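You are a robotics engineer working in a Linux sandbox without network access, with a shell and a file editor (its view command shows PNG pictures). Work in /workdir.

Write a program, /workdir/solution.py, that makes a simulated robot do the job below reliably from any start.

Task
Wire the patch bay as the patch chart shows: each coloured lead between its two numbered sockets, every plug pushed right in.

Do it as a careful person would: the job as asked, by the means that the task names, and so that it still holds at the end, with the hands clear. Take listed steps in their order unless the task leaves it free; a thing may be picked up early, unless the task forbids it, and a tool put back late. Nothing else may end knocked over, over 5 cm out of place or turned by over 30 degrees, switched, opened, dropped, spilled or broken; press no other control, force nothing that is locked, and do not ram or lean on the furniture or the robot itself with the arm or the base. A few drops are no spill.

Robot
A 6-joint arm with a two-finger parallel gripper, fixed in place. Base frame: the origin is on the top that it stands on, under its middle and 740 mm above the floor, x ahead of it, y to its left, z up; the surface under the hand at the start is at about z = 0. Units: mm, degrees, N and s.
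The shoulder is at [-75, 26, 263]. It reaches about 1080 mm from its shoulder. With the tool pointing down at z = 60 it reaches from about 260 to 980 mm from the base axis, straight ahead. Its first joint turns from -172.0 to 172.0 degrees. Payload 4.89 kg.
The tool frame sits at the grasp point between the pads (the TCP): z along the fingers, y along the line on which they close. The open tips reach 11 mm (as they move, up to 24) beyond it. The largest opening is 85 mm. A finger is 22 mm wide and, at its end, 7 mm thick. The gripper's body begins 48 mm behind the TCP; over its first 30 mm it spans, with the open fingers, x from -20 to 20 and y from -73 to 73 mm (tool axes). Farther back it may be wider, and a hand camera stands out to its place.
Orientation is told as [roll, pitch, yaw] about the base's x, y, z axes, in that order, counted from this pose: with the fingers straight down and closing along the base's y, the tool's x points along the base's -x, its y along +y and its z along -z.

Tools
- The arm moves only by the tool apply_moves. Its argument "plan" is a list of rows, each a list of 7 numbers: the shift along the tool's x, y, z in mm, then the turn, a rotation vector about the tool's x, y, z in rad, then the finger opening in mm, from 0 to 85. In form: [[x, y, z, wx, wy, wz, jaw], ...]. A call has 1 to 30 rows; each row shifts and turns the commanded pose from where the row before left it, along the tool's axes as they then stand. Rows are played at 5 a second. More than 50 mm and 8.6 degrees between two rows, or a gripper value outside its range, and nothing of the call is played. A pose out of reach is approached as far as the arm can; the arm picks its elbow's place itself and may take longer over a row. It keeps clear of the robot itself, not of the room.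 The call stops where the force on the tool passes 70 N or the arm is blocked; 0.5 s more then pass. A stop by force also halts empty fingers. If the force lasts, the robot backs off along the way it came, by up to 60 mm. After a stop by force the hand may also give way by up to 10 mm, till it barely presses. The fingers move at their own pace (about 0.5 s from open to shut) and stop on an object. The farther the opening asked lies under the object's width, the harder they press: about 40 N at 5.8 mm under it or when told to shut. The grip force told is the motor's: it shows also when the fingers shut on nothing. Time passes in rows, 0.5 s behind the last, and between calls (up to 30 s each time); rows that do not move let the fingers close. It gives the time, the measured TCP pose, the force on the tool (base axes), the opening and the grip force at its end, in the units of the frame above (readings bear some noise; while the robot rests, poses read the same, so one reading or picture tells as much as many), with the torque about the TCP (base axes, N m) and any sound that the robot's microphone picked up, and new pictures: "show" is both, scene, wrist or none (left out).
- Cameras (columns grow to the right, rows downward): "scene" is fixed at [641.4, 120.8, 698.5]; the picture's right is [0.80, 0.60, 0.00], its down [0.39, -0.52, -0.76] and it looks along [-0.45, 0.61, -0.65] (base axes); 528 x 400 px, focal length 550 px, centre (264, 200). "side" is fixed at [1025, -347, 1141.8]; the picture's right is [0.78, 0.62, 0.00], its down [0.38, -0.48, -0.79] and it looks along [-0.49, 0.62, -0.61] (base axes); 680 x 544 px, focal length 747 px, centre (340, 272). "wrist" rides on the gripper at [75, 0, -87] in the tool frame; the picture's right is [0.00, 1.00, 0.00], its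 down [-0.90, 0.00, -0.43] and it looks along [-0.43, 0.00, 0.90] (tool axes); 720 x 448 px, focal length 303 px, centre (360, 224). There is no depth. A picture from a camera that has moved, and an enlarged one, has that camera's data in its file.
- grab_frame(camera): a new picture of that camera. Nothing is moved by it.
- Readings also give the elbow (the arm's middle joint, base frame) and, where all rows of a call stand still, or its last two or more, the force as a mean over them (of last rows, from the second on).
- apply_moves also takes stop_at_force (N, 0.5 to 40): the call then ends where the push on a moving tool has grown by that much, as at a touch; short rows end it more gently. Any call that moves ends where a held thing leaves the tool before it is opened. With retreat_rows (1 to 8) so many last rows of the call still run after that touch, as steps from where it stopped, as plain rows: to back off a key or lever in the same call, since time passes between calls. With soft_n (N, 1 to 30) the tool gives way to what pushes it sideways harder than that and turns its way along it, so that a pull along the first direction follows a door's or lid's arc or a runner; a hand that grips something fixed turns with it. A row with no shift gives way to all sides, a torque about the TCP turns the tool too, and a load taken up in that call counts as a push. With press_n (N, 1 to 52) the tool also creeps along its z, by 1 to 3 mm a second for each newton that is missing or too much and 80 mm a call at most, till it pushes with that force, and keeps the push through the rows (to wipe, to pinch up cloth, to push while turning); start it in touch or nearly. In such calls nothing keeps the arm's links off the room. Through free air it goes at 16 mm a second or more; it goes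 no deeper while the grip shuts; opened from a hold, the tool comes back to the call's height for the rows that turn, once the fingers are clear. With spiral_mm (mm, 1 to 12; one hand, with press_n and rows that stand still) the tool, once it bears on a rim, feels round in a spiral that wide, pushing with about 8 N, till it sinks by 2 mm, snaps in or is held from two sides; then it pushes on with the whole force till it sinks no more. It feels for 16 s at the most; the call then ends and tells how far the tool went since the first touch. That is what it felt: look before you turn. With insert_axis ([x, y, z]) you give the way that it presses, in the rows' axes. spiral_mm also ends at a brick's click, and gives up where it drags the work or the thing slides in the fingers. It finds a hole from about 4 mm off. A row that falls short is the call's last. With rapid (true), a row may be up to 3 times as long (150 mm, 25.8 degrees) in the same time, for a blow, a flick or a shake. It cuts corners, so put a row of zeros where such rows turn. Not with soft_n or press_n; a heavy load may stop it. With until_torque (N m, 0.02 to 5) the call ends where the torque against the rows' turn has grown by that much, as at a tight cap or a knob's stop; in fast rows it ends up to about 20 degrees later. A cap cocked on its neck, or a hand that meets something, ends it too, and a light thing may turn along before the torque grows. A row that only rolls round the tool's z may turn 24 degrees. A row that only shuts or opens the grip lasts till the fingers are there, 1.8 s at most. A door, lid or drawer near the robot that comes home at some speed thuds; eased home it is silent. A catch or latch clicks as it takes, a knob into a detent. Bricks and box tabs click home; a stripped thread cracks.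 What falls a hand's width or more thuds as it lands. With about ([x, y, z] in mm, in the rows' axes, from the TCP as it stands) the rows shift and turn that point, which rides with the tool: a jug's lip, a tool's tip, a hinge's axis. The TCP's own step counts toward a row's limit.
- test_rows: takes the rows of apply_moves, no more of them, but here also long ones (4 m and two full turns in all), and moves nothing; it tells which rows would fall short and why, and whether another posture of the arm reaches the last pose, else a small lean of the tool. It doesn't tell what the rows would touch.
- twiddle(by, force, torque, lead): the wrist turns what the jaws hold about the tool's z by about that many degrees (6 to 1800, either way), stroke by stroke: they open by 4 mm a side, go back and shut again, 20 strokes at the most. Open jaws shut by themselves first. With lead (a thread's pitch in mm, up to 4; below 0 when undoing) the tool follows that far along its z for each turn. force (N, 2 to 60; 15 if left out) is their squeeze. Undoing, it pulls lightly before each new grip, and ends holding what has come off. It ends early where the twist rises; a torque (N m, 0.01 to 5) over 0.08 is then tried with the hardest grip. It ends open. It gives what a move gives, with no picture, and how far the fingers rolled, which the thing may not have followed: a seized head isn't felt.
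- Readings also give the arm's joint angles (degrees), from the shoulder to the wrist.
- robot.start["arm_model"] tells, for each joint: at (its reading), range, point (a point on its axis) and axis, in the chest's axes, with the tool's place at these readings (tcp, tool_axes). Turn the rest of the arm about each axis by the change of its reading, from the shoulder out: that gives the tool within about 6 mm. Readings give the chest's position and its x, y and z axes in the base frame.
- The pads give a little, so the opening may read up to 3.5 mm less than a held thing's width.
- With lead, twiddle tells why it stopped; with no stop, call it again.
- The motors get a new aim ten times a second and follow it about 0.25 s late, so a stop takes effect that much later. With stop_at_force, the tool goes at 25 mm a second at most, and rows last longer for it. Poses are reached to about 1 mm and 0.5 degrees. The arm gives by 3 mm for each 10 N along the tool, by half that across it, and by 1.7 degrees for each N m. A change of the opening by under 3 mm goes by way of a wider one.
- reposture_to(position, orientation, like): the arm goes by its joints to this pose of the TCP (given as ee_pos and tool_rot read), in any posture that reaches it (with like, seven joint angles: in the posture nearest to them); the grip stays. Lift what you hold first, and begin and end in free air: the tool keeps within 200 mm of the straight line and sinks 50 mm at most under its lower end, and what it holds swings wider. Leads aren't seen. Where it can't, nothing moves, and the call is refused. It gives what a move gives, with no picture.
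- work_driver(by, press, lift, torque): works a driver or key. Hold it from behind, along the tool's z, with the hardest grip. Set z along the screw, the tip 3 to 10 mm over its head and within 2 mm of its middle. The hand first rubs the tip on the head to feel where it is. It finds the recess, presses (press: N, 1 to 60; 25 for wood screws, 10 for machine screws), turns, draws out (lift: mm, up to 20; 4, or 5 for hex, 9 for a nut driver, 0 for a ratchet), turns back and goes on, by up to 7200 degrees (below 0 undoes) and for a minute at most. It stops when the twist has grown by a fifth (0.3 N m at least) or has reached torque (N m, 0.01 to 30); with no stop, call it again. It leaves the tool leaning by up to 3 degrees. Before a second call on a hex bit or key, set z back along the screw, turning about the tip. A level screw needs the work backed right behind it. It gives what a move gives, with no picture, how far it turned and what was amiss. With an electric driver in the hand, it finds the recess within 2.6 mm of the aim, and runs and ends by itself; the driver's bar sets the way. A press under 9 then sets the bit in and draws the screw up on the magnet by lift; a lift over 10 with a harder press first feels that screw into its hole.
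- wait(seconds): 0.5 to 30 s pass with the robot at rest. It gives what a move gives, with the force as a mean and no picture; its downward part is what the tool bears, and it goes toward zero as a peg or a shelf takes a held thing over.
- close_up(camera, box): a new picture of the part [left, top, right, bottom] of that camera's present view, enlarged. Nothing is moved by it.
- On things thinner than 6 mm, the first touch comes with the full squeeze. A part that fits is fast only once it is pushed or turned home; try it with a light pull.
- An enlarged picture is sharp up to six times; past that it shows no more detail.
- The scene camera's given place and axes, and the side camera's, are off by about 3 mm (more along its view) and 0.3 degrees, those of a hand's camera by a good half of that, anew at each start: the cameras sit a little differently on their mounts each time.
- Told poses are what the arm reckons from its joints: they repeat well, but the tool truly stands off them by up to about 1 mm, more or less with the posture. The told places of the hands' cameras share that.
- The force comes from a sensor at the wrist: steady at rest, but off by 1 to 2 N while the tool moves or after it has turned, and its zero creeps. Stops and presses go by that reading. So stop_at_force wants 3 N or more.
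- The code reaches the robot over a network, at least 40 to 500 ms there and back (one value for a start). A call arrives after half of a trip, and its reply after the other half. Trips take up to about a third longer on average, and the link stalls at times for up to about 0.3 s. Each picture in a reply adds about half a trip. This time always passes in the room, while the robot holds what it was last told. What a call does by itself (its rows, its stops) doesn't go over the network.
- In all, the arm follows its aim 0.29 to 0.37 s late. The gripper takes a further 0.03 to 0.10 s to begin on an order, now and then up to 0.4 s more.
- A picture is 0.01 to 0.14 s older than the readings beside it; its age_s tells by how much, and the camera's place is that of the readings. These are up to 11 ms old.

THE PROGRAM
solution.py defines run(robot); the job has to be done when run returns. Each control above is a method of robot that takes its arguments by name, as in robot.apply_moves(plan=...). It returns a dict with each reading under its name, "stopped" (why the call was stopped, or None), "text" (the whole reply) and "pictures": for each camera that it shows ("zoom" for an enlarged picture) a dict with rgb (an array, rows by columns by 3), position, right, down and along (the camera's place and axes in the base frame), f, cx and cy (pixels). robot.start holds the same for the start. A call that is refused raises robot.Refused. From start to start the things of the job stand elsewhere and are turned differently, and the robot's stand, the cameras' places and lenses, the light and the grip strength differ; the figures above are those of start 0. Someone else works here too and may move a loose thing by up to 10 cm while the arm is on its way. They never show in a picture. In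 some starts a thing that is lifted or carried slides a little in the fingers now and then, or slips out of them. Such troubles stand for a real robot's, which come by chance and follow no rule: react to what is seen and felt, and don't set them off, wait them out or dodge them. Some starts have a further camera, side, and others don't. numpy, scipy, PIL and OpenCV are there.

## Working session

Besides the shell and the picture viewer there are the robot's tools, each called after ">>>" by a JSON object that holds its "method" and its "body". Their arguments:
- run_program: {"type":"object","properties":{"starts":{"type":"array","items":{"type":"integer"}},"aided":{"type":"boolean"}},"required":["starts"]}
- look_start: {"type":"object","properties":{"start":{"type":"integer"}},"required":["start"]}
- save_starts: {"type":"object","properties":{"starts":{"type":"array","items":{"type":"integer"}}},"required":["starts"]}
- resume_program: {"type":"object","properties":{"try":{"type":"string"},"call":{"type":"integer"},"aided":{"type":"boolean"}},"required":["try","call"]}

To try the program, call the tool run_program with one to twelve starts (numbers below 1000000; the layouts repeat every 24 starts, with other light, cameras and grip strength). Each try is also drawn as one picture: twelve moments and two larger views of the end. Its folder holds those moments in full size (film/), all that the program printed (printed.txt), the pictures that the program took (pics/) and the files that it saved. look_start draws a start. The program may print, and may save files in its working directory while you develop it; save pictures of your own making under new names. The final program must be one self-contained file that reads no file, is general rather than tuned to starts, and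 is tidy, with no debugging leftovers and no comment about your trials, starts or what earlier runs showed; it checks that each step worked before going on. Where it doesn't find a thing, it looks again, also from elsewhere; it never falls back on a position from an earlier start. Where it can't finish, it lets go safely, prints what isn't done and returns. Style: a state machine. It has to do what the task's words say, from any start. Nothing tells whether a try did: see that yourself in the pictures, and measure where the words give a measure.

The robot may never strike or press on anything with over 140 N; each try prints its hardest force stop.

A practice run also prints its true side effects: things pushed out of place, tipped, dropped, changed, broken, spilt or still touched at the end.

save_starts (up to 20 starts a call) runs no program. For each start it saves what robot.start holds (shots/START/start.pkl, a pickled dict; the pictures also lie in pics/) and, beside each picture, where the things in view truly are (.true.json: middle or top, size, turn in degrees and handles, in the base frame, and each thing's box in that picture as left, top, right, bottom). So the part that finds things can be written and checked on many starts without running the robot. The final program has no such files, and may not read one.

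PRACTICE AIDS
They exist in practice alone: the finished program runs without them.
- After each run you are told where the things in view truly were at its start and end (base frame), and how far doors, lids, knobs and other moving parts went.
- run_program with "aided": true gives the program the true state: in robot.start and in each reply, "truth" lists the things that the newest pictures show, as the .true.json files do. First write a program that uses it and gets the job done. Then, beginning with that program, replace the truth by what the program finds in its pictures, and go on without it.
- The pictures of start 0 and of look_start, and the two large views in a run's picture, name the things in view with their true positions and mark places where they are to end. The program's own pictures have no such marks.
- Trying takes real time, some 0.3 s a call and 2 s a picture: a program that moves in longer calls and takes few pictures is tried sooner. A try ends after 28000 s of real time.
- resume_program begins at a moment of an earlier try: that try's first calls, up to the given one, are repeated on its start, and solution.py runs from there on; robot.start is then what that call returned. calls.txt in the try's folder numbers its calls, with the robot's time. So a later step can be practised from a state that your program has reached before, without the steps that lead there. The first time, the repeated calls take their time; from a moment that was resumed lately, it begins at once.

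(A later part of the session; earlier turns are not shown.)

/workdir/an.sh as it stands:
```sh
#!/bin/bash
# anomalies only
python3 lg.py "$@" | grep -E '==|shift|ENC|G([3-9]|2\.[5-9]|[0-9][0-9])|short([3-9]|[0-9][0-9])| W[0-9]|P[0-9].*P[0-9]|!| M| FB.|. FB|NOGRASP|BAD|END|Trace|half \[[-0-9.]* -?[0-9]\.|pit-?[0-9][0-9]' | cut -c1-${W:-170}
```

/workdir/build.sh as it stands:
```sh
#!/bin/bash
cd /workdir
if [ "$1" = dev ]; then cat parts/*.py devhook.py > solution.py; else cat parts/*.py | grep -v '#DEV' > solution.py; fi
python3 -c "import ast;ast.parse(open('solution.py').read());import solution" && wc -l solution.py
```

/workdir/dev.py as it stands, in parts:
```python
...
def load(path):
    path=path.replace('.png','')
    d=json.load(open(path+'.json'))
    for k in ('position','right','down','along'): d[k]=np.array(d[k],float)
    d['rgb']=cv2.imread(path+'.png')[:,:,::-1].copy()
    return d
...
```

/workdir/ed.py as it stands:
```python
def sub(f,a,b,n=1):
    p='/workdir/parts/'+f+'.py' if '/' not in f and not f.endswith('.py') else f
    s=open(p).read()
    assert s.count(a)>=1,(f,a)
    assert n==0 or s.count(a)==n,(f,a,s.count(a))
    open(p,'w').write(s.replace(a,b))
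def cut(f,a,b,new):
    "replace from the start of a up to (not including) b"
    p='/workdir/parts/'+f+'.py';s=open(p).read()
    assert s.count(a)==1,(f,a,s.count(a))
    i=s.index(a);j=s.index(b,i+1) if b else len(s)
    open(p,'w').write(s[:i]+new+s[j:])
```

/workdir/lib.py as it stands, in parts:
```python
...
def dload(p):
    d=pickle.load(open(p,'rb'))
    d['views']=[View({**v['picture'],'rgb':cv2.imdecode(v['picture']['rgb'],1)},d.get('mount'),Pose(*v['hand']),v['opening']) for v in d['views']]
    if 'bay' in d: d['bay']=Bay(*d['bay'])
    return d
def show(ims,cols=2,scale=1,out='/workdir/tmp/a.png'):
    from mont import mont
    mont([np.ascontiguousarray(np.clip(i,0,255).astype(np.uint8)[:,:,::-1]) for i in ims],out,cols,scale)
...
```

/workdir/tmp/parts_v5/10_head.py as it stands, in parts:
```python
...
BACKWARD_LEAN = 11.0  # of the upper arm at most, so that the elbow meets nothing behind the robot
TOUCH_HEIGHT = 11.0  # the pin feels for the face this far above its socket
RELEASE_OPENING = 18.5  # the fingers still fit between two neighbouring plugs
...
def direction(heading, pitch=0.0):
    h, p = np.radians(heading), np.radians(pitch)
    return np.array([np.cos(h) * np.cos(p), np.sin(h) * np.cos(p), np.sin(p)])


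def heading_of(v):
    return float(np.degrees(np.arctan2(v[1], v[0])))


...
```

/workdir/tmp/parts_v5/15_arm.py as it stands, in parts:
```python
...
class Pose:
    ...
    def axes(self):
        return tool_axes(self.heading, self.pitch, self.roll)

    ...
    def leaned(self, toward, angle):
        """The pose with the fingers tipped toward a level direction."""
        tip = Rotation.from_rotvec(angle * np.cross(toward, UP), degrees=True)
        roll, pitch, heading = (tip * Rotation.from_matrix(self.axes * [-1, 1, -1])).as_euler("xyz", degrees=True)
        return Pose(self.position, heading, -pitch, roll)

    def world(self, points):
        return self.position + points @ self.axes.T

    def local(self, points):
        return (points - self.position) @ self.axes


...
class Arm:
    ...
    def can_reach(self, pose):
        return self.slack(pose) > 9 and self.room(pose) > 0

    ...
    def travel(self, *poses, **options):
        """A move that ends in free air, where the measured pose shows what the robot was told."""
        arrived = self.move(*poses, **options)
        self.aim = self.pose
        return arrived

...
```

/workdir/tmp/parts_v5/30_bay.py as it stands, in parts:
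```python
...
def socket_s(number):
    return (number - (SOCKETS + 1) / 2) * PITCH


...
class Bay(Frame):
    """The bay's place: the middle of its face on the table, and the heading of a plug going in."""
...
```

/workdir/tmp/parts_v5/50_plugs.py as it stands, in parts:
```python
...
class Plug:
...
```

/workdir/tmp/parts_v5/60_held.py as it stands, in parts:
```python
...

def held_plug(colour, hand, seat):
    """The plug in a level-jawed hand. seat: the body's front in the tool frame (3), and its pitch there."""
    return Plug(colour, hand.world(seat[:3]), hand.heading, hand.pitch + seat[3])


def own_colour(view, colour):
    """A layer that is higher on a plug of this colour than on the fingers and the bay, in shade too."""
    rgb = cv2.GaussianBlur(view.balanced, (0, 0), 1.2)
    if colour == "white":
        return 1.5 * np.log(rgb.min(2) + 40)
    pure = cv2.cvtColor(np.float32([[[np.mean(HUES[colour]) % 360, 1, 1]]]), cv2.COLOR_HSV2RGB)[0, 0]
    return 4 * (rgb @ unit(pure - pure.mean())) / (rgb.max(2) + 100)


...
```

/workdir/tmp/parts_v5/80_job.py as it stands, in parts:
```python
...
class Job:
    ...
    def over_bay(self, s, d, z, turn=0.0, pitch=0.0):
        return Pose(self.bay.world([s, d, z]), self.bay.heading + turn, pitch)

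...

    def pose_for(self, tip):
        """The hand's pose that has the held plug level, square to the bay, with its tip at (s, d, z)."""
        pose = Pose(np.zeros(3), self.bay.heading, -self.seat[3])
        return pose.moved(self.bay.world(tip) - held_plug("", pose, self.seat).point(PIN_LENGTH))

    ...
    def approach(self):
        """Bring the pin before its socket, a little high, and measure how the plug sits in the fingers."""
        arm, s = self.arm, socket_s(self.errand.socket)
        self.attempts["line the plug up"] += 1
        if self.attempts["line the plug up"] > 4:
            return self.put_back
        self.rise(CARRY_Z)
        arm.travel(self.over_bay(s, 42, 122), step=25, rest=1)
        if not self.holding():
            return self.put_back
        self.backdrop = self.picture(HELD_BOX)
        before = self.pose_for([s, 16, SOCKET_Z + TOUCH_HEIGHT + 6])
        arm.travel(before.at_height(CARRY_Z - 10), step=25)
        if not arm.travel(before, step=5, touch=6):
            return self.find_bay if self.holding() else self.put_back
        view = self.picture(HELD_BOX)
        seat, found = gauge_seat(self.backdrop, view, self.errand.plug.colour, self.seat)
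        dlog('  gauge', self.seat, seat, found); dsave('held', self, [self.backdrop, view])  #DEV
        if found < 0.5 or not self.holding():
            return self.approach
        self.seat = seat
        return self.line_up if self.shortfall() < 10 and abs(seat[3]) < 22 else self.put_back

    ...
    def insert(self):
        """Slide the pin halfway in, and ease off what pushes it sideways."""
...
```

```bash
cd /workdir && cat > tmp/e5.py <<'EOF'
import sys; sys.path.insert(0,'/workdir')
from ed import *
cut('60_held','def held_plug','def own_colour','''def held_plug(colour, hand, seat):
    """The plug in the fingers. seat: the body's front in the tool frame (3), and its pitch there."""
    axis = -hand.axes @ direction(0.0, seat[3])
    return Plug(colour, hand.world(seat[:3]), heading_of(axis), np.degrees(np.arcsin(axis[2])))


''')
sub('80_job','''    def pose_for(self, tip):''','''    def tipped(self, pose):
        """The pose with the fingers tipped along the bay, as far as the arm needs that to work at the errand's socket."""
        along, s = self.bay.axes[:, 0], socket_s(self.errand.socket)
        places = (self.over_bay(s, 10, 45), self.over_bay(s, *BACKDROP_PLACE))
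        angles = (a for a in sorted(range(-20, 21), key=abs) if all(self.arm.can_reach(p.leaned(along, a)) for p in places))
        return pose.leaned(along, next(angles, 0))

    def pose_for(self, tip):''')
sub('80_job','pose = Pose(np.zeros(3), self.bay.heading, -self.seat[3])','pose = self.tipped(Pose(np.zeros(3), self.bay.heading, -self.seat[3]))')
sub('80_job','arm.travel(self.over_bay(s, 42, 122), step=25, rest=1)','arm.travel(self.tipped(self.over_bay(s, *BACKDROP_PLACE)), step=25, rest=1)')
sub('10_head','TOUCH_HEIGHT =','''BACKDROP_PLACE = (42.0, 122.0)  # d and z of the TCP where the hand camera shows a held pin against the bay's dark top
TOUCH_HEIGHT =''')
EOF
python3 tmp/e5.py; ./build.sh dev; cat > jumps.py <<'EOF'
import sys,re,numpy as np
for r in sys.argv[1:]:
    prev=None;er=''
    for l in open(r+'/log.txt'):
        if l.startswith('  errand'): er=l.strip()[7:70]
        if l.startswith('  track'):
            v=[float(x) for x in re.findall(r'-?\d+\.\d*',l)]
            if max(map(abs,v[1:]))>2 or v[0]<.8: print(r[5:],l.strip(),er)
        if re.match(r'   [a-z][(\d]',l):
            cur={}
            for c,s,d in re.findall(r'([a-z])\((-?\d+),(-?\d+)',l): cur.setdefault(c,[]).append((int(s),int(d)))
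            if prev:
                for c in cur:
                    if len(cur[c])==2==len(prev.get(c,[])) and er[2]!=c:
                        j=np.mean(cur[c],0)-np.mean(prev[c],0)
                        if np.linalg.norm(j)>15: print(r[5:],c,prev[c],j,er)
            prev=cur
EOF
python3 jumps.py runs/016* runs/019* runs/024* | cut -c1-150
```

```text
1808 solution.py
016_start10 track 1.0 [-0.5  2.5  0. ] -0.2 
016_start10 o [(95, 160), (160, 109)] [-45.   59.5] ('b(225,54 h-22 p-3)', 2, None, 'T4>(-19,208 h-92)')
016_start12 track 1.0 [-2.7  0.5  0. ] 0.04 
016_start14 w [(11, 118), (-28, 130)] [ -6.5 -24.5] ('y(68,97 h-22)', 3, None, 'T4>(9,208 h-92)')
016_start14 w [(-2, 83), (-28, 116)] [-197.5    6. ] ('o(149,94 h-28)', 8, None, 'T3>(164,165 h-77)')
016_start14 w [(-14, 139), (-411, 72)] [-15.5 -18.5] ('o(170,158 h-75)', 10, None, None)
016_start15 track 1.0 [ 2.9 -1.9  0. ] 0.13 
016_start15 y [(59, 130), (28, 116)] [23.5 -4. ] ('w(-34,113 h15 0.75)', 14, None, 'T0>(108,35 h13)')
016_start16 b [(199, 163), (94, 168)] [ 12.  -20.5] ('o(74,131 h-13)', 8, None, 'T0>(88,35 h-13)')
016_start17 w [(-14, 118), (-56, 122)] [-219.  -34.] ('o(127,141 h9)', 8, None, 'T4>(149,208 h-92)')
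016_start17 w [(-14, 118), (-494, 54)] [217.  35.] ('o(131,141 h-1)', 8, None, 'T4>(149,208 h-92)')
016_start7 o [(188, 119), (163, 114)] [-88.5  86. ] ('y(71,102 h-1)', 3, None, 'T3>(24,165 h-77)')
019_start66 track 1.0 [-1.   2.6  0. ] 0.07 
024_start103 track 1.0 [-1.5  2.5  0. ] -0.07 
024_start103 o [(188, 119), (163, 114)] [-100.5   87. ] ('y(71,102 h-1)', 3, None, 'T3>(24,165 h-77)')
024_start105 track 1.0 [ 2.9 -1.1  0. ] -0.14 
024_start106 o [(97, 161), (160, 109)] [-47.5  53.5] ('b(225,54 h-21)', 2, None, 'T4>(-19,208 h-92)')
024_start110 w [(11, 118), (-31, 130)] [-14.5 -26.5] ('y(68,97 h-22)', 3, None, 'T4>(9,208 h-92)')
024_start111 y [(58, 131), (28, 117)] [-1.5 15. ] ('w(-34,113 h15 0.75)', 14, None, 'T0>(108,35 h13)')
024_start111 y [(74, 132), (9, 146)] [ 25.5 -21.5] ('w(-34,113 h15 0.75)', 14, None, 'T0>(108,35 h13)')
024_start112 g [(-333, 64), (-294, 60)] [-10.5  12.5] ('r(-230,80 h-17)', 1, None, 'T4>(-47,208 h-92)')
024_start112 b [(197, 162), (93, 167)] [ 13.  -22.5] ('o(74,131 h-14)', 8, None, 'T0>(88,35 h-13)')
```

```bash
cd /workdir && Q=1 python3 lg.py runs/024_start103 runs/024_start106| cut -c1-200; grep -n "y(71,102 h-1)', 3" -A60 runs/024_start103/log.txt | grep -m1 'survey'; grep -n "b(225,54 h-21)', 2" -A60 runs/024_start106/log.txt | grep -m1 'survey'; grep plan runs/024_start103/log.txt | head -8
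```

```text
== runs/024_start103
 FB
r1 T4; r5; y3 T3; y6; w14 T0; w12; b2 T4; b4; o8 T4; o10; c387 g(-284,90 h-22) 7 T4>(121,208 h-92) d045(3,6) pit-3 snap
g9; c459 END t=702 cpu=69
== runs/024_start106
 FB
c26 o(122,126 h25) shift(102,161 h25) d005
w14 T0; w12; c119 r(-179,75 h24) 1 T4>(-47,208 h-92) d015 half [-0.1 -11. -0.9] [0.2 -1.6 -0.3]  snap
r5; y3 T4; y6; b2 T4; c305 b(-13,188 h-88 p7) 4 d035 ! put back 14.0 None
c334 b(-4,184 h-84 p5) 4 d038 pit2 half [0.1 -13. -0.4] [-4. 4.1 -4.6]  snap
c369 o(88,201 h96 p-3) 8 T4>(149,208 h-92) d042 G0.5 pit2 snap
c416 o(157,182 h-76) 10 d046 G1.5 short3.59 pit3 snap
c452 g(-294,75 h-2) 7 T4>(121,208 h-92) d050 pit-3 snap
g9; c523 END t=821 cpu=85
105-  saved d016_survey
246-  saved d034_survey
  plan r0.5 y0.4 o0.2 w3.3 b0.2 g1.7
  plan r0.0 y0.4 o0.2 w3.3 b0.2 g1.7
  plan y0.4 o0.2 w3.3 b0.2 g1.7
  plan y0.2 w2.0 b0.2 o1.9 g1.7
  plan w2.0 b0.2 o1.9 g1.7
  plan w0.0 b0.2 o1.9 g1.7
  plan b0.2 o1.9 g1.7
  plan b0.0 o0.2 g1.7
```

```bash
cd /workdir && cat > tmp/t2.py <<'EOF'
import sys; sys.path.insert(0,'/workdir')
from lib import *
ims=[]
for f in ('024_start103/d004','024_start103/d016','024_start106/d030','024_start106/d034'):
    d=dload(glob.glob('runs/'+f+'*')[0]);b=d['bay'];ims.append(max(d['views'][:3],key=lambda v:b.local(v.position)[0]).rgb)
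show(ims,2,.8)
EOF
python3 tmp/t2.py
```

```text
(no output)
```

View /workdir/tmp/a.png

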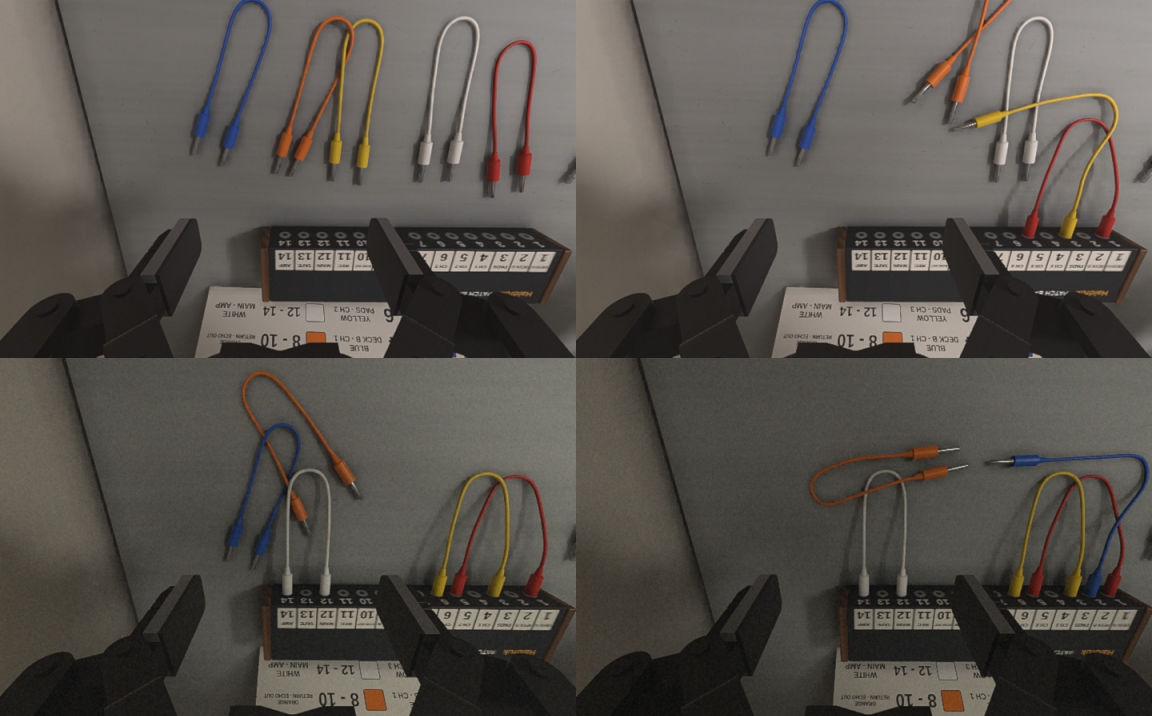

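```bash
cd /workdir && cat > tmp/t3.py <<'EOF'
import sys,re,json; sys.path.insert(0,'/workdir')
from lib import *
for r in sys.argv[1:]:
    n=int(r.split('start')[1])%24;T={}
    for f in glob.glob(f'shots/{n}/pics/*.true.json'):
        j=json.load(open(f));j=j if isinstance(j,list) else next(v for v in j.values() if isinstance(v,list))
        for t in j: T[(t['name'],tuple(t.get('centre') or t.get('top')))]=t
    d=pickle.load(open(sorted(glob.glob(r+'/d*_survey.pkl'))[0],'rb'));b=Bay(*d['bay'])
    l=next(l for l in open(r+'/log.txt') if re.match(r'   [a-z][(\d]',l))
    out=[]
    for c,s,dd in re.findall(r'([a-z])\((-?\d+),(-?\d+)',l):
        e=[np.linalg.norm(b.local(np.array(k[1]))[:2]-[int(s),int(dd)]) for k in T if k[0][0]==c and 'plug' in k[0]]
        if len(e)==2 and min(e)>10: out.append((c,round(min(e))))
    print(r[9:],out,[(b.local(np.array(k[1]))[:2].round()) for k in T if k[0]=='patch bay'],end='; ')
print({k[0] for k in T})
EOF
python3 tmp/t3.py runs/019* runs/024*
```

```text
start48 [] []; start49 [] []; start50 [] []; start51 [] []; start52 [] []; start53 [] []; start66 [] []; start67 [] []; start68 [] []; start69 [] []; start70 [] []; start71 [] []; start102 [] []; start103 [] []; start104 [] []; start105 [] []; start106 [] []; start107 [] []; start108 [] []; start109 [] []; start110 [] []; start111 [] []; start112 [] []; start113 [] []; {'red patch lead', 'white patch lead', 'yellow patch lead', 'yellow patch plug', 'white patch plug', 'red patch plug', 'green patch plug', 'blue patch lead', 'green patch lead', 'orange patch lead', 'orange patch plug'}
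```

```bash
cd /workdir; ./build.sh dev
```

```text
1808 solution.py
```

>>> {"method": "run_program", "body": {"starts": [240,242,243,244,245,256,258,259,260,261,262,263]}}

```text
start 240: the simulator could not run this start; take another

start 242: the simulator could not run this start; take another

start 243: the simulator could not run this start; take another

start 244: the program ran to its end; ended at 832 s after 458 calls; force stops 0; side effects: none; picture: runs/025_start244/film.png
truly, at the start (base frame, mm): green patch lead middle [225.0, -184.0, 3.0]; green patch plug middle [270.0, -82.0, 7.0], turned -34.0 degrees; green patch plug middle [304.0, -106.0, 7.0], turned -34.0 degrees; red patch lead middle [465.0, -237.0, 3.0]; red patch plug middle [426.0, -135.0, 7.0], turned 11.0 degrees; red patch plug middle [464.0, -125.0, 7.0], turned 8.0 degrees; white patch lead middle [559.0, -256.0, 3.0]; white patch plug middle [529.0, -151.0, 7.0], turned 5.0 degrees; white patch plug middle [560.0, -144.0, 7.0], turned 8.0 degrees; yellow patch lead middle [643.0, -292.0, 4.0]; yellow patch plug middle [615.0, -184.0, 7.0], turned 5.0 degrees; yellow patch plug middle [658.0, -182.0, 7.0], turned 2.0 degrees; orange patch lead middle [671.0, -196.0, 3.0]; orange patch plug middle [632.0, -92.0, 7.0], turned 10.0 degrees; orange patch plug middle [674.0, -85.0, 7.0], turned 10.0 degrees; blue patch lead middle [836.0, -250.0, 3.0]
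truly, at the end (base frame, mm): green patch lead middle [609.0, -127.0, 18.0]; green patch plug middle [582.0, -19.0, 30.0], turned -1.0 degrees; green patch plug middle [638.0, -20.0, 30.0], turned -1.0 degrees; red patch lead middle [469.0, -123.0, 16.0]; red patch plug middle [414.0, -17.0, 30.0], turned -1.0 degrees; red patch plug middle [526.0, -18.0, 30.0], turned -1.0 degrees; white patch lead middle [748.0, -129.0, 16.0]; white patch plug middle [722.0, -21.0, 30.0], turned -1.0 degrees; white patch plug middle [778.0, -21.0, 30.0], turned -1.0 degrees; yellow patch lead middle [510.0, -125.0, 17.0]; yellow patch plug middle [470.0, -18.0, 30.0], turned -1.0 degrees; yellow patch plug middle [554.0, -19.0, 30.0], turned -1.0 degrees; orange patch lead middle [637.0, -127.0, 16.0]; orange patch plug middle [610.0, -19.0, 30.0], turned -1.0 degrees; orange patch plug middle [667.0, -20.0, 30.0], turned 0.0 degrees; blue patch lead middle [468.0, -126.0, 20.0]
All leads are plugged in as the chart shows.

start 245: the program ran to its end; ended at 938 s after 516 calls; force stops 0; side effects: none; picture: runs/025_start245/film.png
truly, at the start (base frame, mm): green patch lead middle [278.0, 446.0, 3.0]; green patch plug middle [171.0, 417.0, 7.0], turned 94.0 degrees; green patch plug middle [168.0, 459.0, 7.0], turned 94.0 degrees; red patch lead middle [238.0, 566.0, 3.0]; red patch plug middle [145.0, 506.0, 7.0], turned 112.0 degrees; red patch plug middle [129.0, 545.0, 7.0], turned 112.0 degrees; white patch lead middle [263.0, 644.0, 3.0]; white patch plug middle [163.0, 597.0, 7.0], turned 104.0 degrees; white patch plug middle [152.0, 638.0, 7.0], turned 104.0 degrees; yellow patch lead middle [294.0, 720.0, 3.0]; yellow patch plug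 middle [184.0, 708.0, 7.0], turned 85.0 degrees; yellow patch plug middle [187.0, 750.0, 7.0], turned 85.0 degrees; orange patch lead middle [114.0, 880.0, 3.0]; orange patch plug middle [8.0, 911.0, 7.0], turned 63.0 degrees; orange patch plug middle [27.0, 948.0, 7.0], turned 63.0 degrees; blue patch lead middle [315.0, 912.0, 3.0]
truly, at the end (base frame, mm): green patch lead middle [169.0, 665.0, 16.0]; green patch plug middle [62.0, 637.0, 30.0], turned 91.0 degrees; green patch plug middle [61.0, 693.0, 30.0], turned 91.0 degrees; red patch lead middle [169.0, 528.0, 16.0]; red patch plug middle [65.0, 469.0, 30.0], turned 91.0 degrees; red patch plug middle [63.0, 581.0, 30.0], turned 91.0 degrees; white patch lead middle [166.0, 808.0, 16.0]; white patch plug middle [59.0, 777.0, 30.0], turned 91.0 degrees; white patch plug middle [58.0, 833.0, 30.0], turned 91.0 degrees; yellow patch lead middle [171.0, 569.0, 18.0]; yellow patch plug middle [65.0, 525.0, 30.0], turned 91.0 degrees; yellow patch plug middle [63.0, 609.0, 30.0], turned 91.0 degrees; orange patch lead middle [163.0, 695.0, 20.0]; orange patch plug middle [60.0, 721.0, 30.0], turned 91.0 degrees; orange patch plug middle [61.0, 665.0, 30.0], turned 91.0 degrees; blue patch lead middle [172.0, 526.0, 19.0]
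All leads are plugged in as the chart shows.

start 256: the program ran to its end; ended at 988 s after 532 calls; force stops 0; side effects: none; picture: runs/025_start256/film.png
truly, at the start (base frame, mm): green patch lead middle [258.0, 479.0, 5.0]; green patch plug middle [160.0, 422.0, 7.0], turned 111.0 degrees; green patch plug middle [151.0, 460.0, 7.0], turned 111.0 degrees; red patch lead middle [271.0, 528.0, 5.0]; red patch plug middle [161.0, 522.0, 7.0], turned 82.0 degrees; red patch plug middle [165.0, 563.0, 7.0], turned 81.0 degrees; white patch lead middle [276.0, 616.0, 3.0]; white patch plug middle [165.0, 626.0, 7.0], turned 74.0 degrees; white patch plug middle [177.0, 666.0, 7.0], turned 74.0 degrees; yellow patch lead middle [287.0, 750.0, 3.0]; yellow patch plug middle [176.0, 740.0, 7.0], turned 84.0 degrees; yellow patch plug middle [181.0, 782.0, 7.0], turned 84.0 degrees; orange patch lead middle [278.0, 844.0, 3.0]; orange patch plug middle [168.0, 831.0, 7.0], turned 86.0 degrees; orange patch plug middle [171.0, 873.0, 7.0], turned 86.0 degrees; blue patch lead middle [274.0, 905.0, 3.0]
truly, at the end (base frame, mm): green patch lead middle [154.0, 770.0, 22.0]; green patch plug middle [43.0, 782.0, 30.0], turned -81.0 degrees; green patch plug middle [52.0, 727.0, 30.0], turned -82.0 degrees; red patch lead middle [173.0, 630.0, 18.0]; red patch plug middle [76.0, 560.0, 30.0], turned 99.0 degrees; red patch plug middle [60.0, 671.0, 30.0], turned 98.0 degrees; white patch lead middle [133.0, 910.0, 17.0]; white patch plug middle [31.0, 865.0, 30.0], turned 98.0 degrees; white patch plug middle [23.0, 921.0, 30.0], turned 98.0 degrees; yellow patch lead middle [167.0, 672.0, 16.0]; yellow patch plug middle [68.0,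 616.0, 30.0], turned 98.0 degrees; yellow patch plug middle [55.0, 699.0, 30.0], turned 98.0 degrees; orange patch lead middle [150.0, 797.0, 16.0]; orange patch plug middle [47.0, 754.0, 30.0], turned 98.0 degrees; orange patch plug middle [40.0, 810.0, 30.0], turned 99.0 degrees; blue patch lead middle [175.0, 631.0, 20.0]
All leads are plugged in as the chart shows.

start 258: the simulator could not run this start; take another

start 259: the program ran to its end; ended at 1065 s after 482 calls; force stops 0; side effects: none; picture: runs/025_start259/film.png
truly, at the start (base frame, mm): green patch lead middle [235.0, 375.0, 3.0]; green patch plug middle [124.0, 384.0, 7.0], turned 74.0 degrees; green patch plug middle [136.0, 425.0, 7.0], turned 74.0 degrees; red patch lead middle [298.0, 550.0, 3.0]; red patch plug middle [194.0, 511.0, 7.0], turned 99.0 degrees; red patch plug middle [187.0, 553.0, 7.0], turned 99.0 degrees; white patch lead middle [250.0, 701.0, 3.0]; white patch plug middle [170.0, 624.0, 7.0], turned 123.0 degrees; white patch plug middle [147.0, 660.0, 7.0], turned 123.0 degrees; yellow patch lead middle [256.0, 773.0, 3.0]; yellow patch plug middle [150.0, 740.0, 7.0], turned 96.0 degrees; yellow patch plug middle [145.0, 782.0, 7.0], turned 96.0 degrees; orange patch lead middle [245.0, 847.0, 3.0]; orange patch plug middle [135.0, 830.0, 7.0], turned 88.0 degrees; orange patch plug middle [137.0, 872.0, 7.0], turned 88.0 degrees; blue patch lead middle [219.0, 955.0, 3.0]
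truly, at the end (base frame, mm): green patch lead middle [165.0, 724.0, 18.0]; green patch plug middle [56.0, 698.0, 30.0], turned 89.0 degrees; green patch plug middle [58.0, 754.0, 30.0], turned 89.0 degrees; red patch lead middle [160.0, 586.0, 16.0]; red patch plug middle [55.0, 530.0, 30.0], turned 89.0 degrees; red patch plug middle [56.0, 643.0, 30.0], turned 90.0 degrees; white patch lead middle [166.0, 864.0, 16.0]; white patch plug middle [58.0, 838.0, 30.0], turned 89.0 degrees; white patch plug middle [58.0, 894.0, 30.0], turned 89.0 degrees; yellow patch lead middle [163.0, 628.0, 18.0]; yellow patch plug middle [55.0, 586.0, 30.0], turned 89.0 degrees; yellow patch plug middle [56.0, 670.0, 30.0], turned 89.0 degrees; orange patch lead middle [164.0, 753.0, 16.0]; orange patch plug middle [57.0, 726.0, 30.0], turned 89.0 degrees; orange patch plug middle [57.0, 783.0, 30.0], turned 90.0 degrees; blue patch lead middle [163.0, 583.0, 20.0]
All leads are plugged in as the chart shows.

start 260: the program ran to its end; ended at 800 s after 457 calls; force stops 0; side effects: none; picture: runs/025_start260/film.png
truly, at the start (base frame, mm): green patch lead middle [305.0, -289.0, 3.0]; green patch plug middle [318.0, -179.0, 7.0], turned -18.0 degrees; green patch plug middle [358.0, -191.0, 7.0], turned -17.0 degrees; red patch lead middle [391.0, -205.0, 3.0]; red patch plug middle [377.0, -95.0, 7.0], turned -3.0 degrees; red patch plug middle [419.0, -98.0, 7.0], turned -4.0 degrees; white patch lead middle [582.0, -247.0, 3.0]; white patch plug middle [537.0, -146.0, 7.0], turned 14.0 degrees; white patch plug middle [577.0, -136.0, 7.0], turned 14.0 degrees; yellow patch lead middle [642.0, -224.0, 3.0]; yellow patch plug middle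 [631.0, -113.0, 7.0], turned -5.0 degrees; yellow patch plug middle [673.0, -117.0, 7.0], turned -5.0 degrees; orange patch lead middle [731.0, -286.0, 3.0]; orange patch plug middle [725.0, -175.0, 7.0], turned -7.0 degrees; orange patch plug middle [766.0, -181.0, 7.0], turned -7.0 degrees; blue patch lead middle [837.0, -304.0, 3.0]
truly, at the end (base frame, mm): green patch lead middle [606.0, -138.0, 19.0]; green patch plug middle [576.0, -30.0, 30.0], turned 2.0 degrees; green patch plug middle [632.0, -29.0, 30.0], turned 2.0 degrees; red patch lead middle [469.0, -140.0, 19.0]; red patch plug middle [408.0, -37.0, 30.0], turned 2.0 degrees; red patch plug middle [520.0, -33.0, 30.0], turned 3.0 degrees; white patch lead middle [749.0, -132.0, 16.0]; white patch plug middle [716.0, -25.0, 30.0], turned 2.0 degrees; white patch plug middle [772.0, -23.0, 30.0], turned 2.0 degrees; yellow patch lead middle [508.0, -140.0, 16.0]; yellow patch plug middle [464.0, -35.0, 30.0], turned 2.0 degrees; yellow patch plug middle [548.0, -32.0, 30.0], turned 3.0 degrees; orange patch lead middle [636.0, -136.0, 17.0]; orange patch plug middle [604.0, -30.0, 30.0], turned 2.0 degrees; orange patch plug middle [660.0, -27.0, 30.0], turned 2.0 degrees; blue patch lead middle [467.0, -143.0, 21.0]
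All leads are plugged in as the chart shows.

start 261: the program ran to its end; ended at 837 s after 479 calls; force stops 0; side effects: none; picture: runs/025_start261/film.png
truly, at the start (base frame, mm): green patch lead middle [193.0, 402.0, 3.0]; green patch plug middle [100.0, 348.0, 7.0], turned 117.0 degrees; green patch plug middle [81.0, 386.0, 7.0], turned 117.0 degrees; red patch lead middle [292.0, 437.0, 3.0]; red patch plug middle [182.0, 457.0, 7.0], turned 69.0 degrees; red patch plug middle [198.0, 496.0, 7.0], turned 69.0 degrees; white patch lead middle [245.0, 527.0, 3.0]; white patch plug middle [138.0, 559.0, 7.0], turned 62.0 degrees; white patch plug middle [158.0, 596.0, 7.0], turned 62.0 degrees; yellow patch lead middle [253.0, 636.0, 3.0]; yellow patch plug middle [148.0, 670.0, 7.0], turned 61.0 degrees; yellow patch plug middle [168.0, 707.0, 7.0], turned 61.0 degrees; orange patch lead middle [255.0, 757.0, 3.0]; orange patch plug middle [144.0, 761.0, 7.0], turned 77.0 degrees; orange patch plug middle [154.0, 802.0, 7.0], turned 77.0 degrees; blue patch lead middle [123.0, 890.0, 3.0]
truly, at the end (base frame, mm): green patch lead middle [184.0, 657.0, 18.0]; green patch plug middle [77.0, 643.0, 30.0], turned 89.0 degrees; green patch plug middle [78.0, 699.0, 30.0], turned 89.0 degrees; red patch lead middle [181.0, 529.0, 18.0]; red patch plug middle [75.0, 475.0, 30.0], turned 89.0 degrees; red patch plug middle [77.0, 587.0, 30.0], turned 90.0 degrees; white patch lead middle [188.0, 809.0, 17.0]; white patch plug middle [80.0, 783.0, 30.0], turned 89.0 degrees; white patch plug middle [80.0, 839.0, 30.0], turned 89.0 degrees; yellow patch lead middle [183.0, 570.0, 16.0]; yellow patch plug middle [76.0, 530.0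, 30.0], turned 88.0 degrees; yellow patch plug middle [77.0, 615.0, 30.0], turned 89.0 degrees; orange patch lead middle [186.0, 697.0, 16.0]; orange patch plug middle [78.0, 671.0, 30.0], turned 89.0 degrees; orange patch plug middle [79.0, 727.0, 30.0], turned 89.0 degrees; blue patch lead middle [184.0, 527.0, 20.0]
All leads are plugged in as the chart shows.

start 262: the program ran to its end; ended at 1041 s after 478 calls; force stops 0; side effects: none; picture: runs/025_start262/film.png
truly, at the start (base frame, mm): green patch lead middle [218.0, 347.0, 3.0]; green patch plug middle [108.0, 362.0, 7.0], turned 71.0 degrees; green patch plug middle [121.0, 402.0, 7.0], turned 71.0 degrees; red patch lead middle [230.0, 499.0, 3.0]; red patch plug middle [122.0, 473.0, 7.0], turned 92.0 degrees; red patch plug middle [120.0, 515.0, 7.0], turned 92.0 degrees; white patch lead middle [278.0, 663.0, 3.0]; white patch plug middle [179.0, 613.0, 7.0], turned 106.0 degrees; white patch plug middle [167.0, 653.0, 7.0], turned 106.0 degrees; yellow patch lead middle [278.0, 790.0, 3.0]; yellow patch plug middle [183.0, 733.0, 7.0], turned 110.0 degrees; yellow patch plug middle [168.0, 772.0, 7.0], turned 110.0 degrees; orange patch lead middle [287.0, 859.0, 3.0]; orange patch plug middle [177.0, 845.0, 7.0], turned 86.0 degrees; orange patch plug middle [180.0, 887.0, 7.0], turned 86.0 degrees; blue patch lead middle [244.0, 950.0, 3.0]
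truly, at the end (base frame, mm): green patch lead middle [158.0, 726.0, 18.0]; green patch plug middle [53.0, 689.0, 30.0], turned 95.0 degrees; green patch plug middle [48.0, 745.0, 30.0], turned 95.0 degrees; red patch lead middle [168.0, 587.0, 17.0]; red patch plug middle [68.0, 522.0, 30.0], turned 95.0 degrees; red patch plug middle [58.0, 634.0, 30.0], turned 96.0 degrees; white patch lead middle [145.0, 866.0, 16.0]; white patch plug middle [40.0, 829.0, 30.0], turned 95.0 degrees; white patch plug middle [35.0, 884.0, 30.0], turned 95.0 degrees; yellow patch lead middle [166.0, 628.0, 16.0]; yellow patch plug middle [63.0, 577.0, 30.0], turned 94.0 degrees; yellow patch plug middle [56.0, 661.0, 30.0], turned 95.0 degrees; orange patch lead middle [155.0, 755.0, 16.0]; orange patch plug middle [50.0, 717.0, 30.0], turned 95.0 degrees; orange patch plug middle [45.0, 773.0, 30.0], turned 95.0 degrees; blue patch lead middle [171.0, 585.0, 19.0]
All leads are plugged in as the chart shows.

start 263: the simulator could not run this start; take another
```

```bash
cd /workdir; ./an.sh runs/025*
```

```text
== runs/025_start240
c209 r(-40,177 h-82) 5 d025 G1.4 short3.79 snap
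== runs/025_start242
c26 y(23,136 h26) shift(78,171 h26) d005
== runs/025_start243
c26 w(3,124 h3) shift(-17,124 h3) d005
== runs/025_start244
c458 END t=1528 cpu=118
== runs/025_start245
c330 o(263,-47 h-28) 8 T4>(149,208 h-92) d039 NOGRASP
c336 o(263,-47 h-28) shift(243,-47 h-28) d040 G0.7 W6.1
c516 END t=1618 cpu=140
== runs/025_start256
c26 b(165,140 h-28) shift(110,175 h-28) d005 G0.7 W7.6
c265 b(90,167 h-2) 2 T4>(-19,208 h-92) d031 G2.5
c271 b(90,167 h-2) shift(35,167 h-2) d032 G2.2 short3.15 W7.3
c532 END t=1708 cpu=144
== runs/025_start258
c26 w(-63,96 h12) shift(-28,131 h12) d005
== runs/025_start259
c26 y(28,93 h7) shift(-27,93 h7) d005
c47 o(119,77 h-2) 8 T4>(149,208 h-92) d007 snap M M
c482 END t=1706 cpu=142
== runs/025_start260
c457 END t=1526 cpu=120
== runs/025_start261
c64 w(186,50 h-11) 14 d009 G0.9 W8.3
c479 END t=1552 cpu=115
== runs/025_start262
c26 o(131,138 h-10) shift(111,173 h-10) d005
c478 END t=1656 cpu=132
== runs/025_start263
c26 o(114,121 h3) shift(94,121 h3) d005
```

```bash
cd /workdir; for n in 240 242 243 258 263; do echo == $n; ls runs/025_start$n | grep -v '^d0' | tr '\n' ' '; tail -n 4 runs/025_start$n/log.txt | cut -c1-160; tail -n 3 runs/025_start$n/printed.txt 2>/dev/null| cut -c1-200; done; grep -B1 MISSING runs/025_start259/log.txt | cut -c1-250; grep -E 'touch|half|push' runs/025_start256/log.txt | head -6
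```

```text
== 240
log.txt pics printed.txt solution.py   down short 0.29 None [ 0.1 -0.1 -0.1]
  width 14.4
LIFT t=451 cpu=54 call=254
APPROACH t=469 cpu=54 call=259
== 242
log.txt pics printed.txt solution.py   saved d030_survey
   r(-209,99 h23) r(-171,82 h23) o8:-0.0 o10:-0.0 y(61,169 h34) y(67,155 h45 0.54) g9:-0.0 g7:0.0 b(252,45 h30) b(287,24 h31) w12:-0.0 w14:-0.0 
  track 1.0 [0. 0. 0.] -0.02

== 243
log.txt pics printed.txt solution.py INSERT t=452 cpu=68 call=221
  before [-0.5  3.2 -0. ]
  half [  0.1 -12.1  -0.5] [ 2.1  5.5 -0.8] None
PUSH t=1050 cpu=107 call=223
== 258
log.txt pics printed.txt solution.py 
  saved d026_survey
   r1:-0.0 r5:-0.0 o8:0.0 o(151,208 h-95) y3:-0.0 y6:-0.0 g(-265,24 h-38 p-4 0.71) g(-297,-4 h-36 p-6 0.70) b(334,28,4 h-15 p-6) b(292,19 h-14 p-4) w(-18,120 h2
  track 1.0 [0.1 0.1 0. ] -0.0
== 263
log.txt pics printed.txt solution.py CHOOSE t=467 cpu=68 call=264
  plan b0.2 o1.2 g0.2
  errand ('b(217,95 h2 p-5)', 2, None, 'T4>(-19,208 h-92)')
INSPECT t=467 cpu=68 call=264
  saved d010_survey
   r(-201,140 h10) r(-159,132 h10) o8:-0.0 o(159,195 h-88 p-4) y(71,89 h-8) y(-30,94 h14 p-5) g(-326,72 h-19 0.72) g(-286,83 h-18 p3 0.71) b(237,50 h-7) b(278,55 h-7) w(-90,115 h33) MISSING
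--
  saved d011_survey
   r(-159,132 h10) r(-201,140 h11) o8:-0.0 o(159,195 h-88) y(71,89 h-8) y(-30,94 h14 p-5) g(-327,72 h-15 0.74) g(-286,83 h-15 0.73) b(237,50 h-8) b(279,55 h-8) w(-90,115 h33) MISSING
  touch [182.1   0.7  41.3] [0.5 0.1 0. ]
  saved d009_touch
  half [ -0.1 -11.6  -0.7] [-0.9  3.3 -0.5] None
  push 3.0 [  0.2 -30.   -0.5] [-0.5  7.6 -1. ] snap None
  touch [126.   1.  41.] [0.1 0.1 0. ]
  saved d013_touch
```

```bash
cd /workdir && ./build.sh && python3 - <<'EOF'
import ast,re,collections
s=open('solution.py').read();t=ast.parse(s)
words=collections.Counter(re.findall(r'[A-Za-z_]\w*',s))
names=set()
for n in ast.walk(t):
    if isinstance(n,(ast.FunctionDef,ast.ClassDef)): names.add(n.name)
    if isinstance(n,ast.Name) and isinstance(n.ctx,ast.Store): names.add(n.id)
    if isinstance(n,ast.Attribute) and isinstance(n.ctx,ast.Store): names.add(n.attr)
print('unused',[n for n in names if words[n]<2])
for f in ast.walk(t):
    if isinstance(f,ast.FunctionDef):
        st={n.id for n in ast.walk(f) if isinstance(n,ast.Name) and isinstance(n.ctx,ast.Store)}|{a.arg for a in f.args.args}
        ld={n.id for n in ast.walk(f) if isinstance(n,ast.Name) and isinstance(n.ctx,ast.Load)}
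        if st-ld-{'_','self'}: print(f.name,st-ld-{'_','self'})
print('long lines',[(i+1,len(l)) for i,l in enumerate(s.split('\n')) if len(l)>130])
EOF
grep -n -E 'dlog|dsave|DEV|open\(|pickle|truth|print\(' solution.py; grep -n -i -E '#.*(start|trial|run |try)' solution.py; sed -n '/^class Job/,/def bay_viewpoints/p' solution.py | head -60
```

```text
1737 solution.py
unused ['__post_init__']
long lines [(646, 137), (1449, 131), (1564, 134), (1615, 135)]
1721:        print("All leads are plugged in as the chart shows.")
1733:        print(f"Stopped: {reason}. Not plugged in: {', '.join(left) or 'any lead'}.")
57:# ---------------------------------------------------------------- geometry
class Job:
    """The state machine. Each state is a method that returns the next state, or None at the end."""

    def __init__(self, robot):
        self.robot, self.arm = robot, Arm(robot)
        self.mount = np.zeros(7)
        self.bay = self.chart = None
        self.plugs = {colour: [] for colour in COLOURS}
        self.home = {}  # socket: the colour of the plug that was pushed right into it
        self.failures, self.shifted = [], []  # places of plugs that could not be gripped, and that were shifted
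        self.missed = []  # places of the TCP in grips that failed
        self.attempts = Counter()
        self.overview = self.plan = self.stray = self.errand = None
        self.scene = self.grasp = self.seat = self.backdrop = self.unloaded = None

    def run(self):
        state = self.find_bay
        try:
            while state:
                state = state()
        except (GiveUp, self.robot.Refused) as reason:
            self.stand_down(reason)

    # -- helpers

    def attempt(self, what, limit):
        """Count one more try at something, and give up beyond the limit."""
        self.attempts[what] += 1
        if self.attempts[what] > limit:
            raise GiveUp(f"could not {what}")
        return self.attempts[what] - 1

    def over_bay(self, s, d, z, turn=0.0, pitch=0.0):
        return Pose(self.bay.world([s, d, z]), self.bay.heading + turn, pitch)

    def picture(self, box=None):
        reply = self.robot.close_up(camera="wrist", box=box) if box else self.robot.grab_frame(camera="wrist")
        return View(next(iter(reply["pictures"].values())), self.mount, self.arm.pose, self.arm.width)

    def look(self, pose, jaw=None):
        self.arm.travel(self.arm.within_reach(pose), jaw=jaw, rest=1)
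        return self.picture()

    def rise(self, z, step=45.0):
        if self.arm.pose.position[2] < z - 5:
            self.arm.travel(self.arm.within_reach(self.arm.pose.at_height(z)), step=step)

    def seated(self):
        return [seated_plug(self.bay, colour, number) for number, colour in self.home.items()]

    def holding(self):
        return abs(self.arm.width - 2 * BODY_RADIUS) < 1.6

    def tipped(self, pose):
        """The pose with the fingers tipped along the bay, as far as the arm needs that to work at the errand's socket."""
        along, s = self.bay.axes[:, 0], socket_s(self.errand.socket)
        places = (self.over_bay(s, 10, 45), self.over_bay(s, *BACKDROP_PLACE))
        angles = (a for a in sorted(range(-20, 21), key=abs) if all(self.arm.can_reach(p.leaned(along, a)) for p in places))
        return pose.leaned(along, next(angles, 0))
```

```bash
cd /workdir && grep -n 'self.attempt(' solution.py; sed -n '646p;1449p;1564p;1615p' solution.py; awk 'length>124' solution.py | wc -l
```

```text
1431:        self.attempt("keep track of the bay", 8)
1493:        self.attempt("finish in a reasonable number of moves", 45)
1500:            self.attempt("find the remaining plugs", 2)
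        for start, end, radius, step in ((0, PIN_LENGTH, PIN_RADIUS, 0.5), (SHOULDER_END, 0, BODY_RADIUS, 2.0), (BOOT_END, 0, 4.0, 2.0)):
        if any(np.linalg.norm(fit_bay([view], bay)[0].origin - bay.origin) > 2 for view in views) or not self.track_bay(views[:1]):
        self.errand = replace(errand, draw=next((w for w in range(80, 140, 10) if not under(loops, plug.point(PIN_LENGTH - w))), 140))
            if not (self.hang(touch=8 if snagged else None) and self.lower(errand.throw, self.bay.before(errand.socket), errand.side)):
18
```

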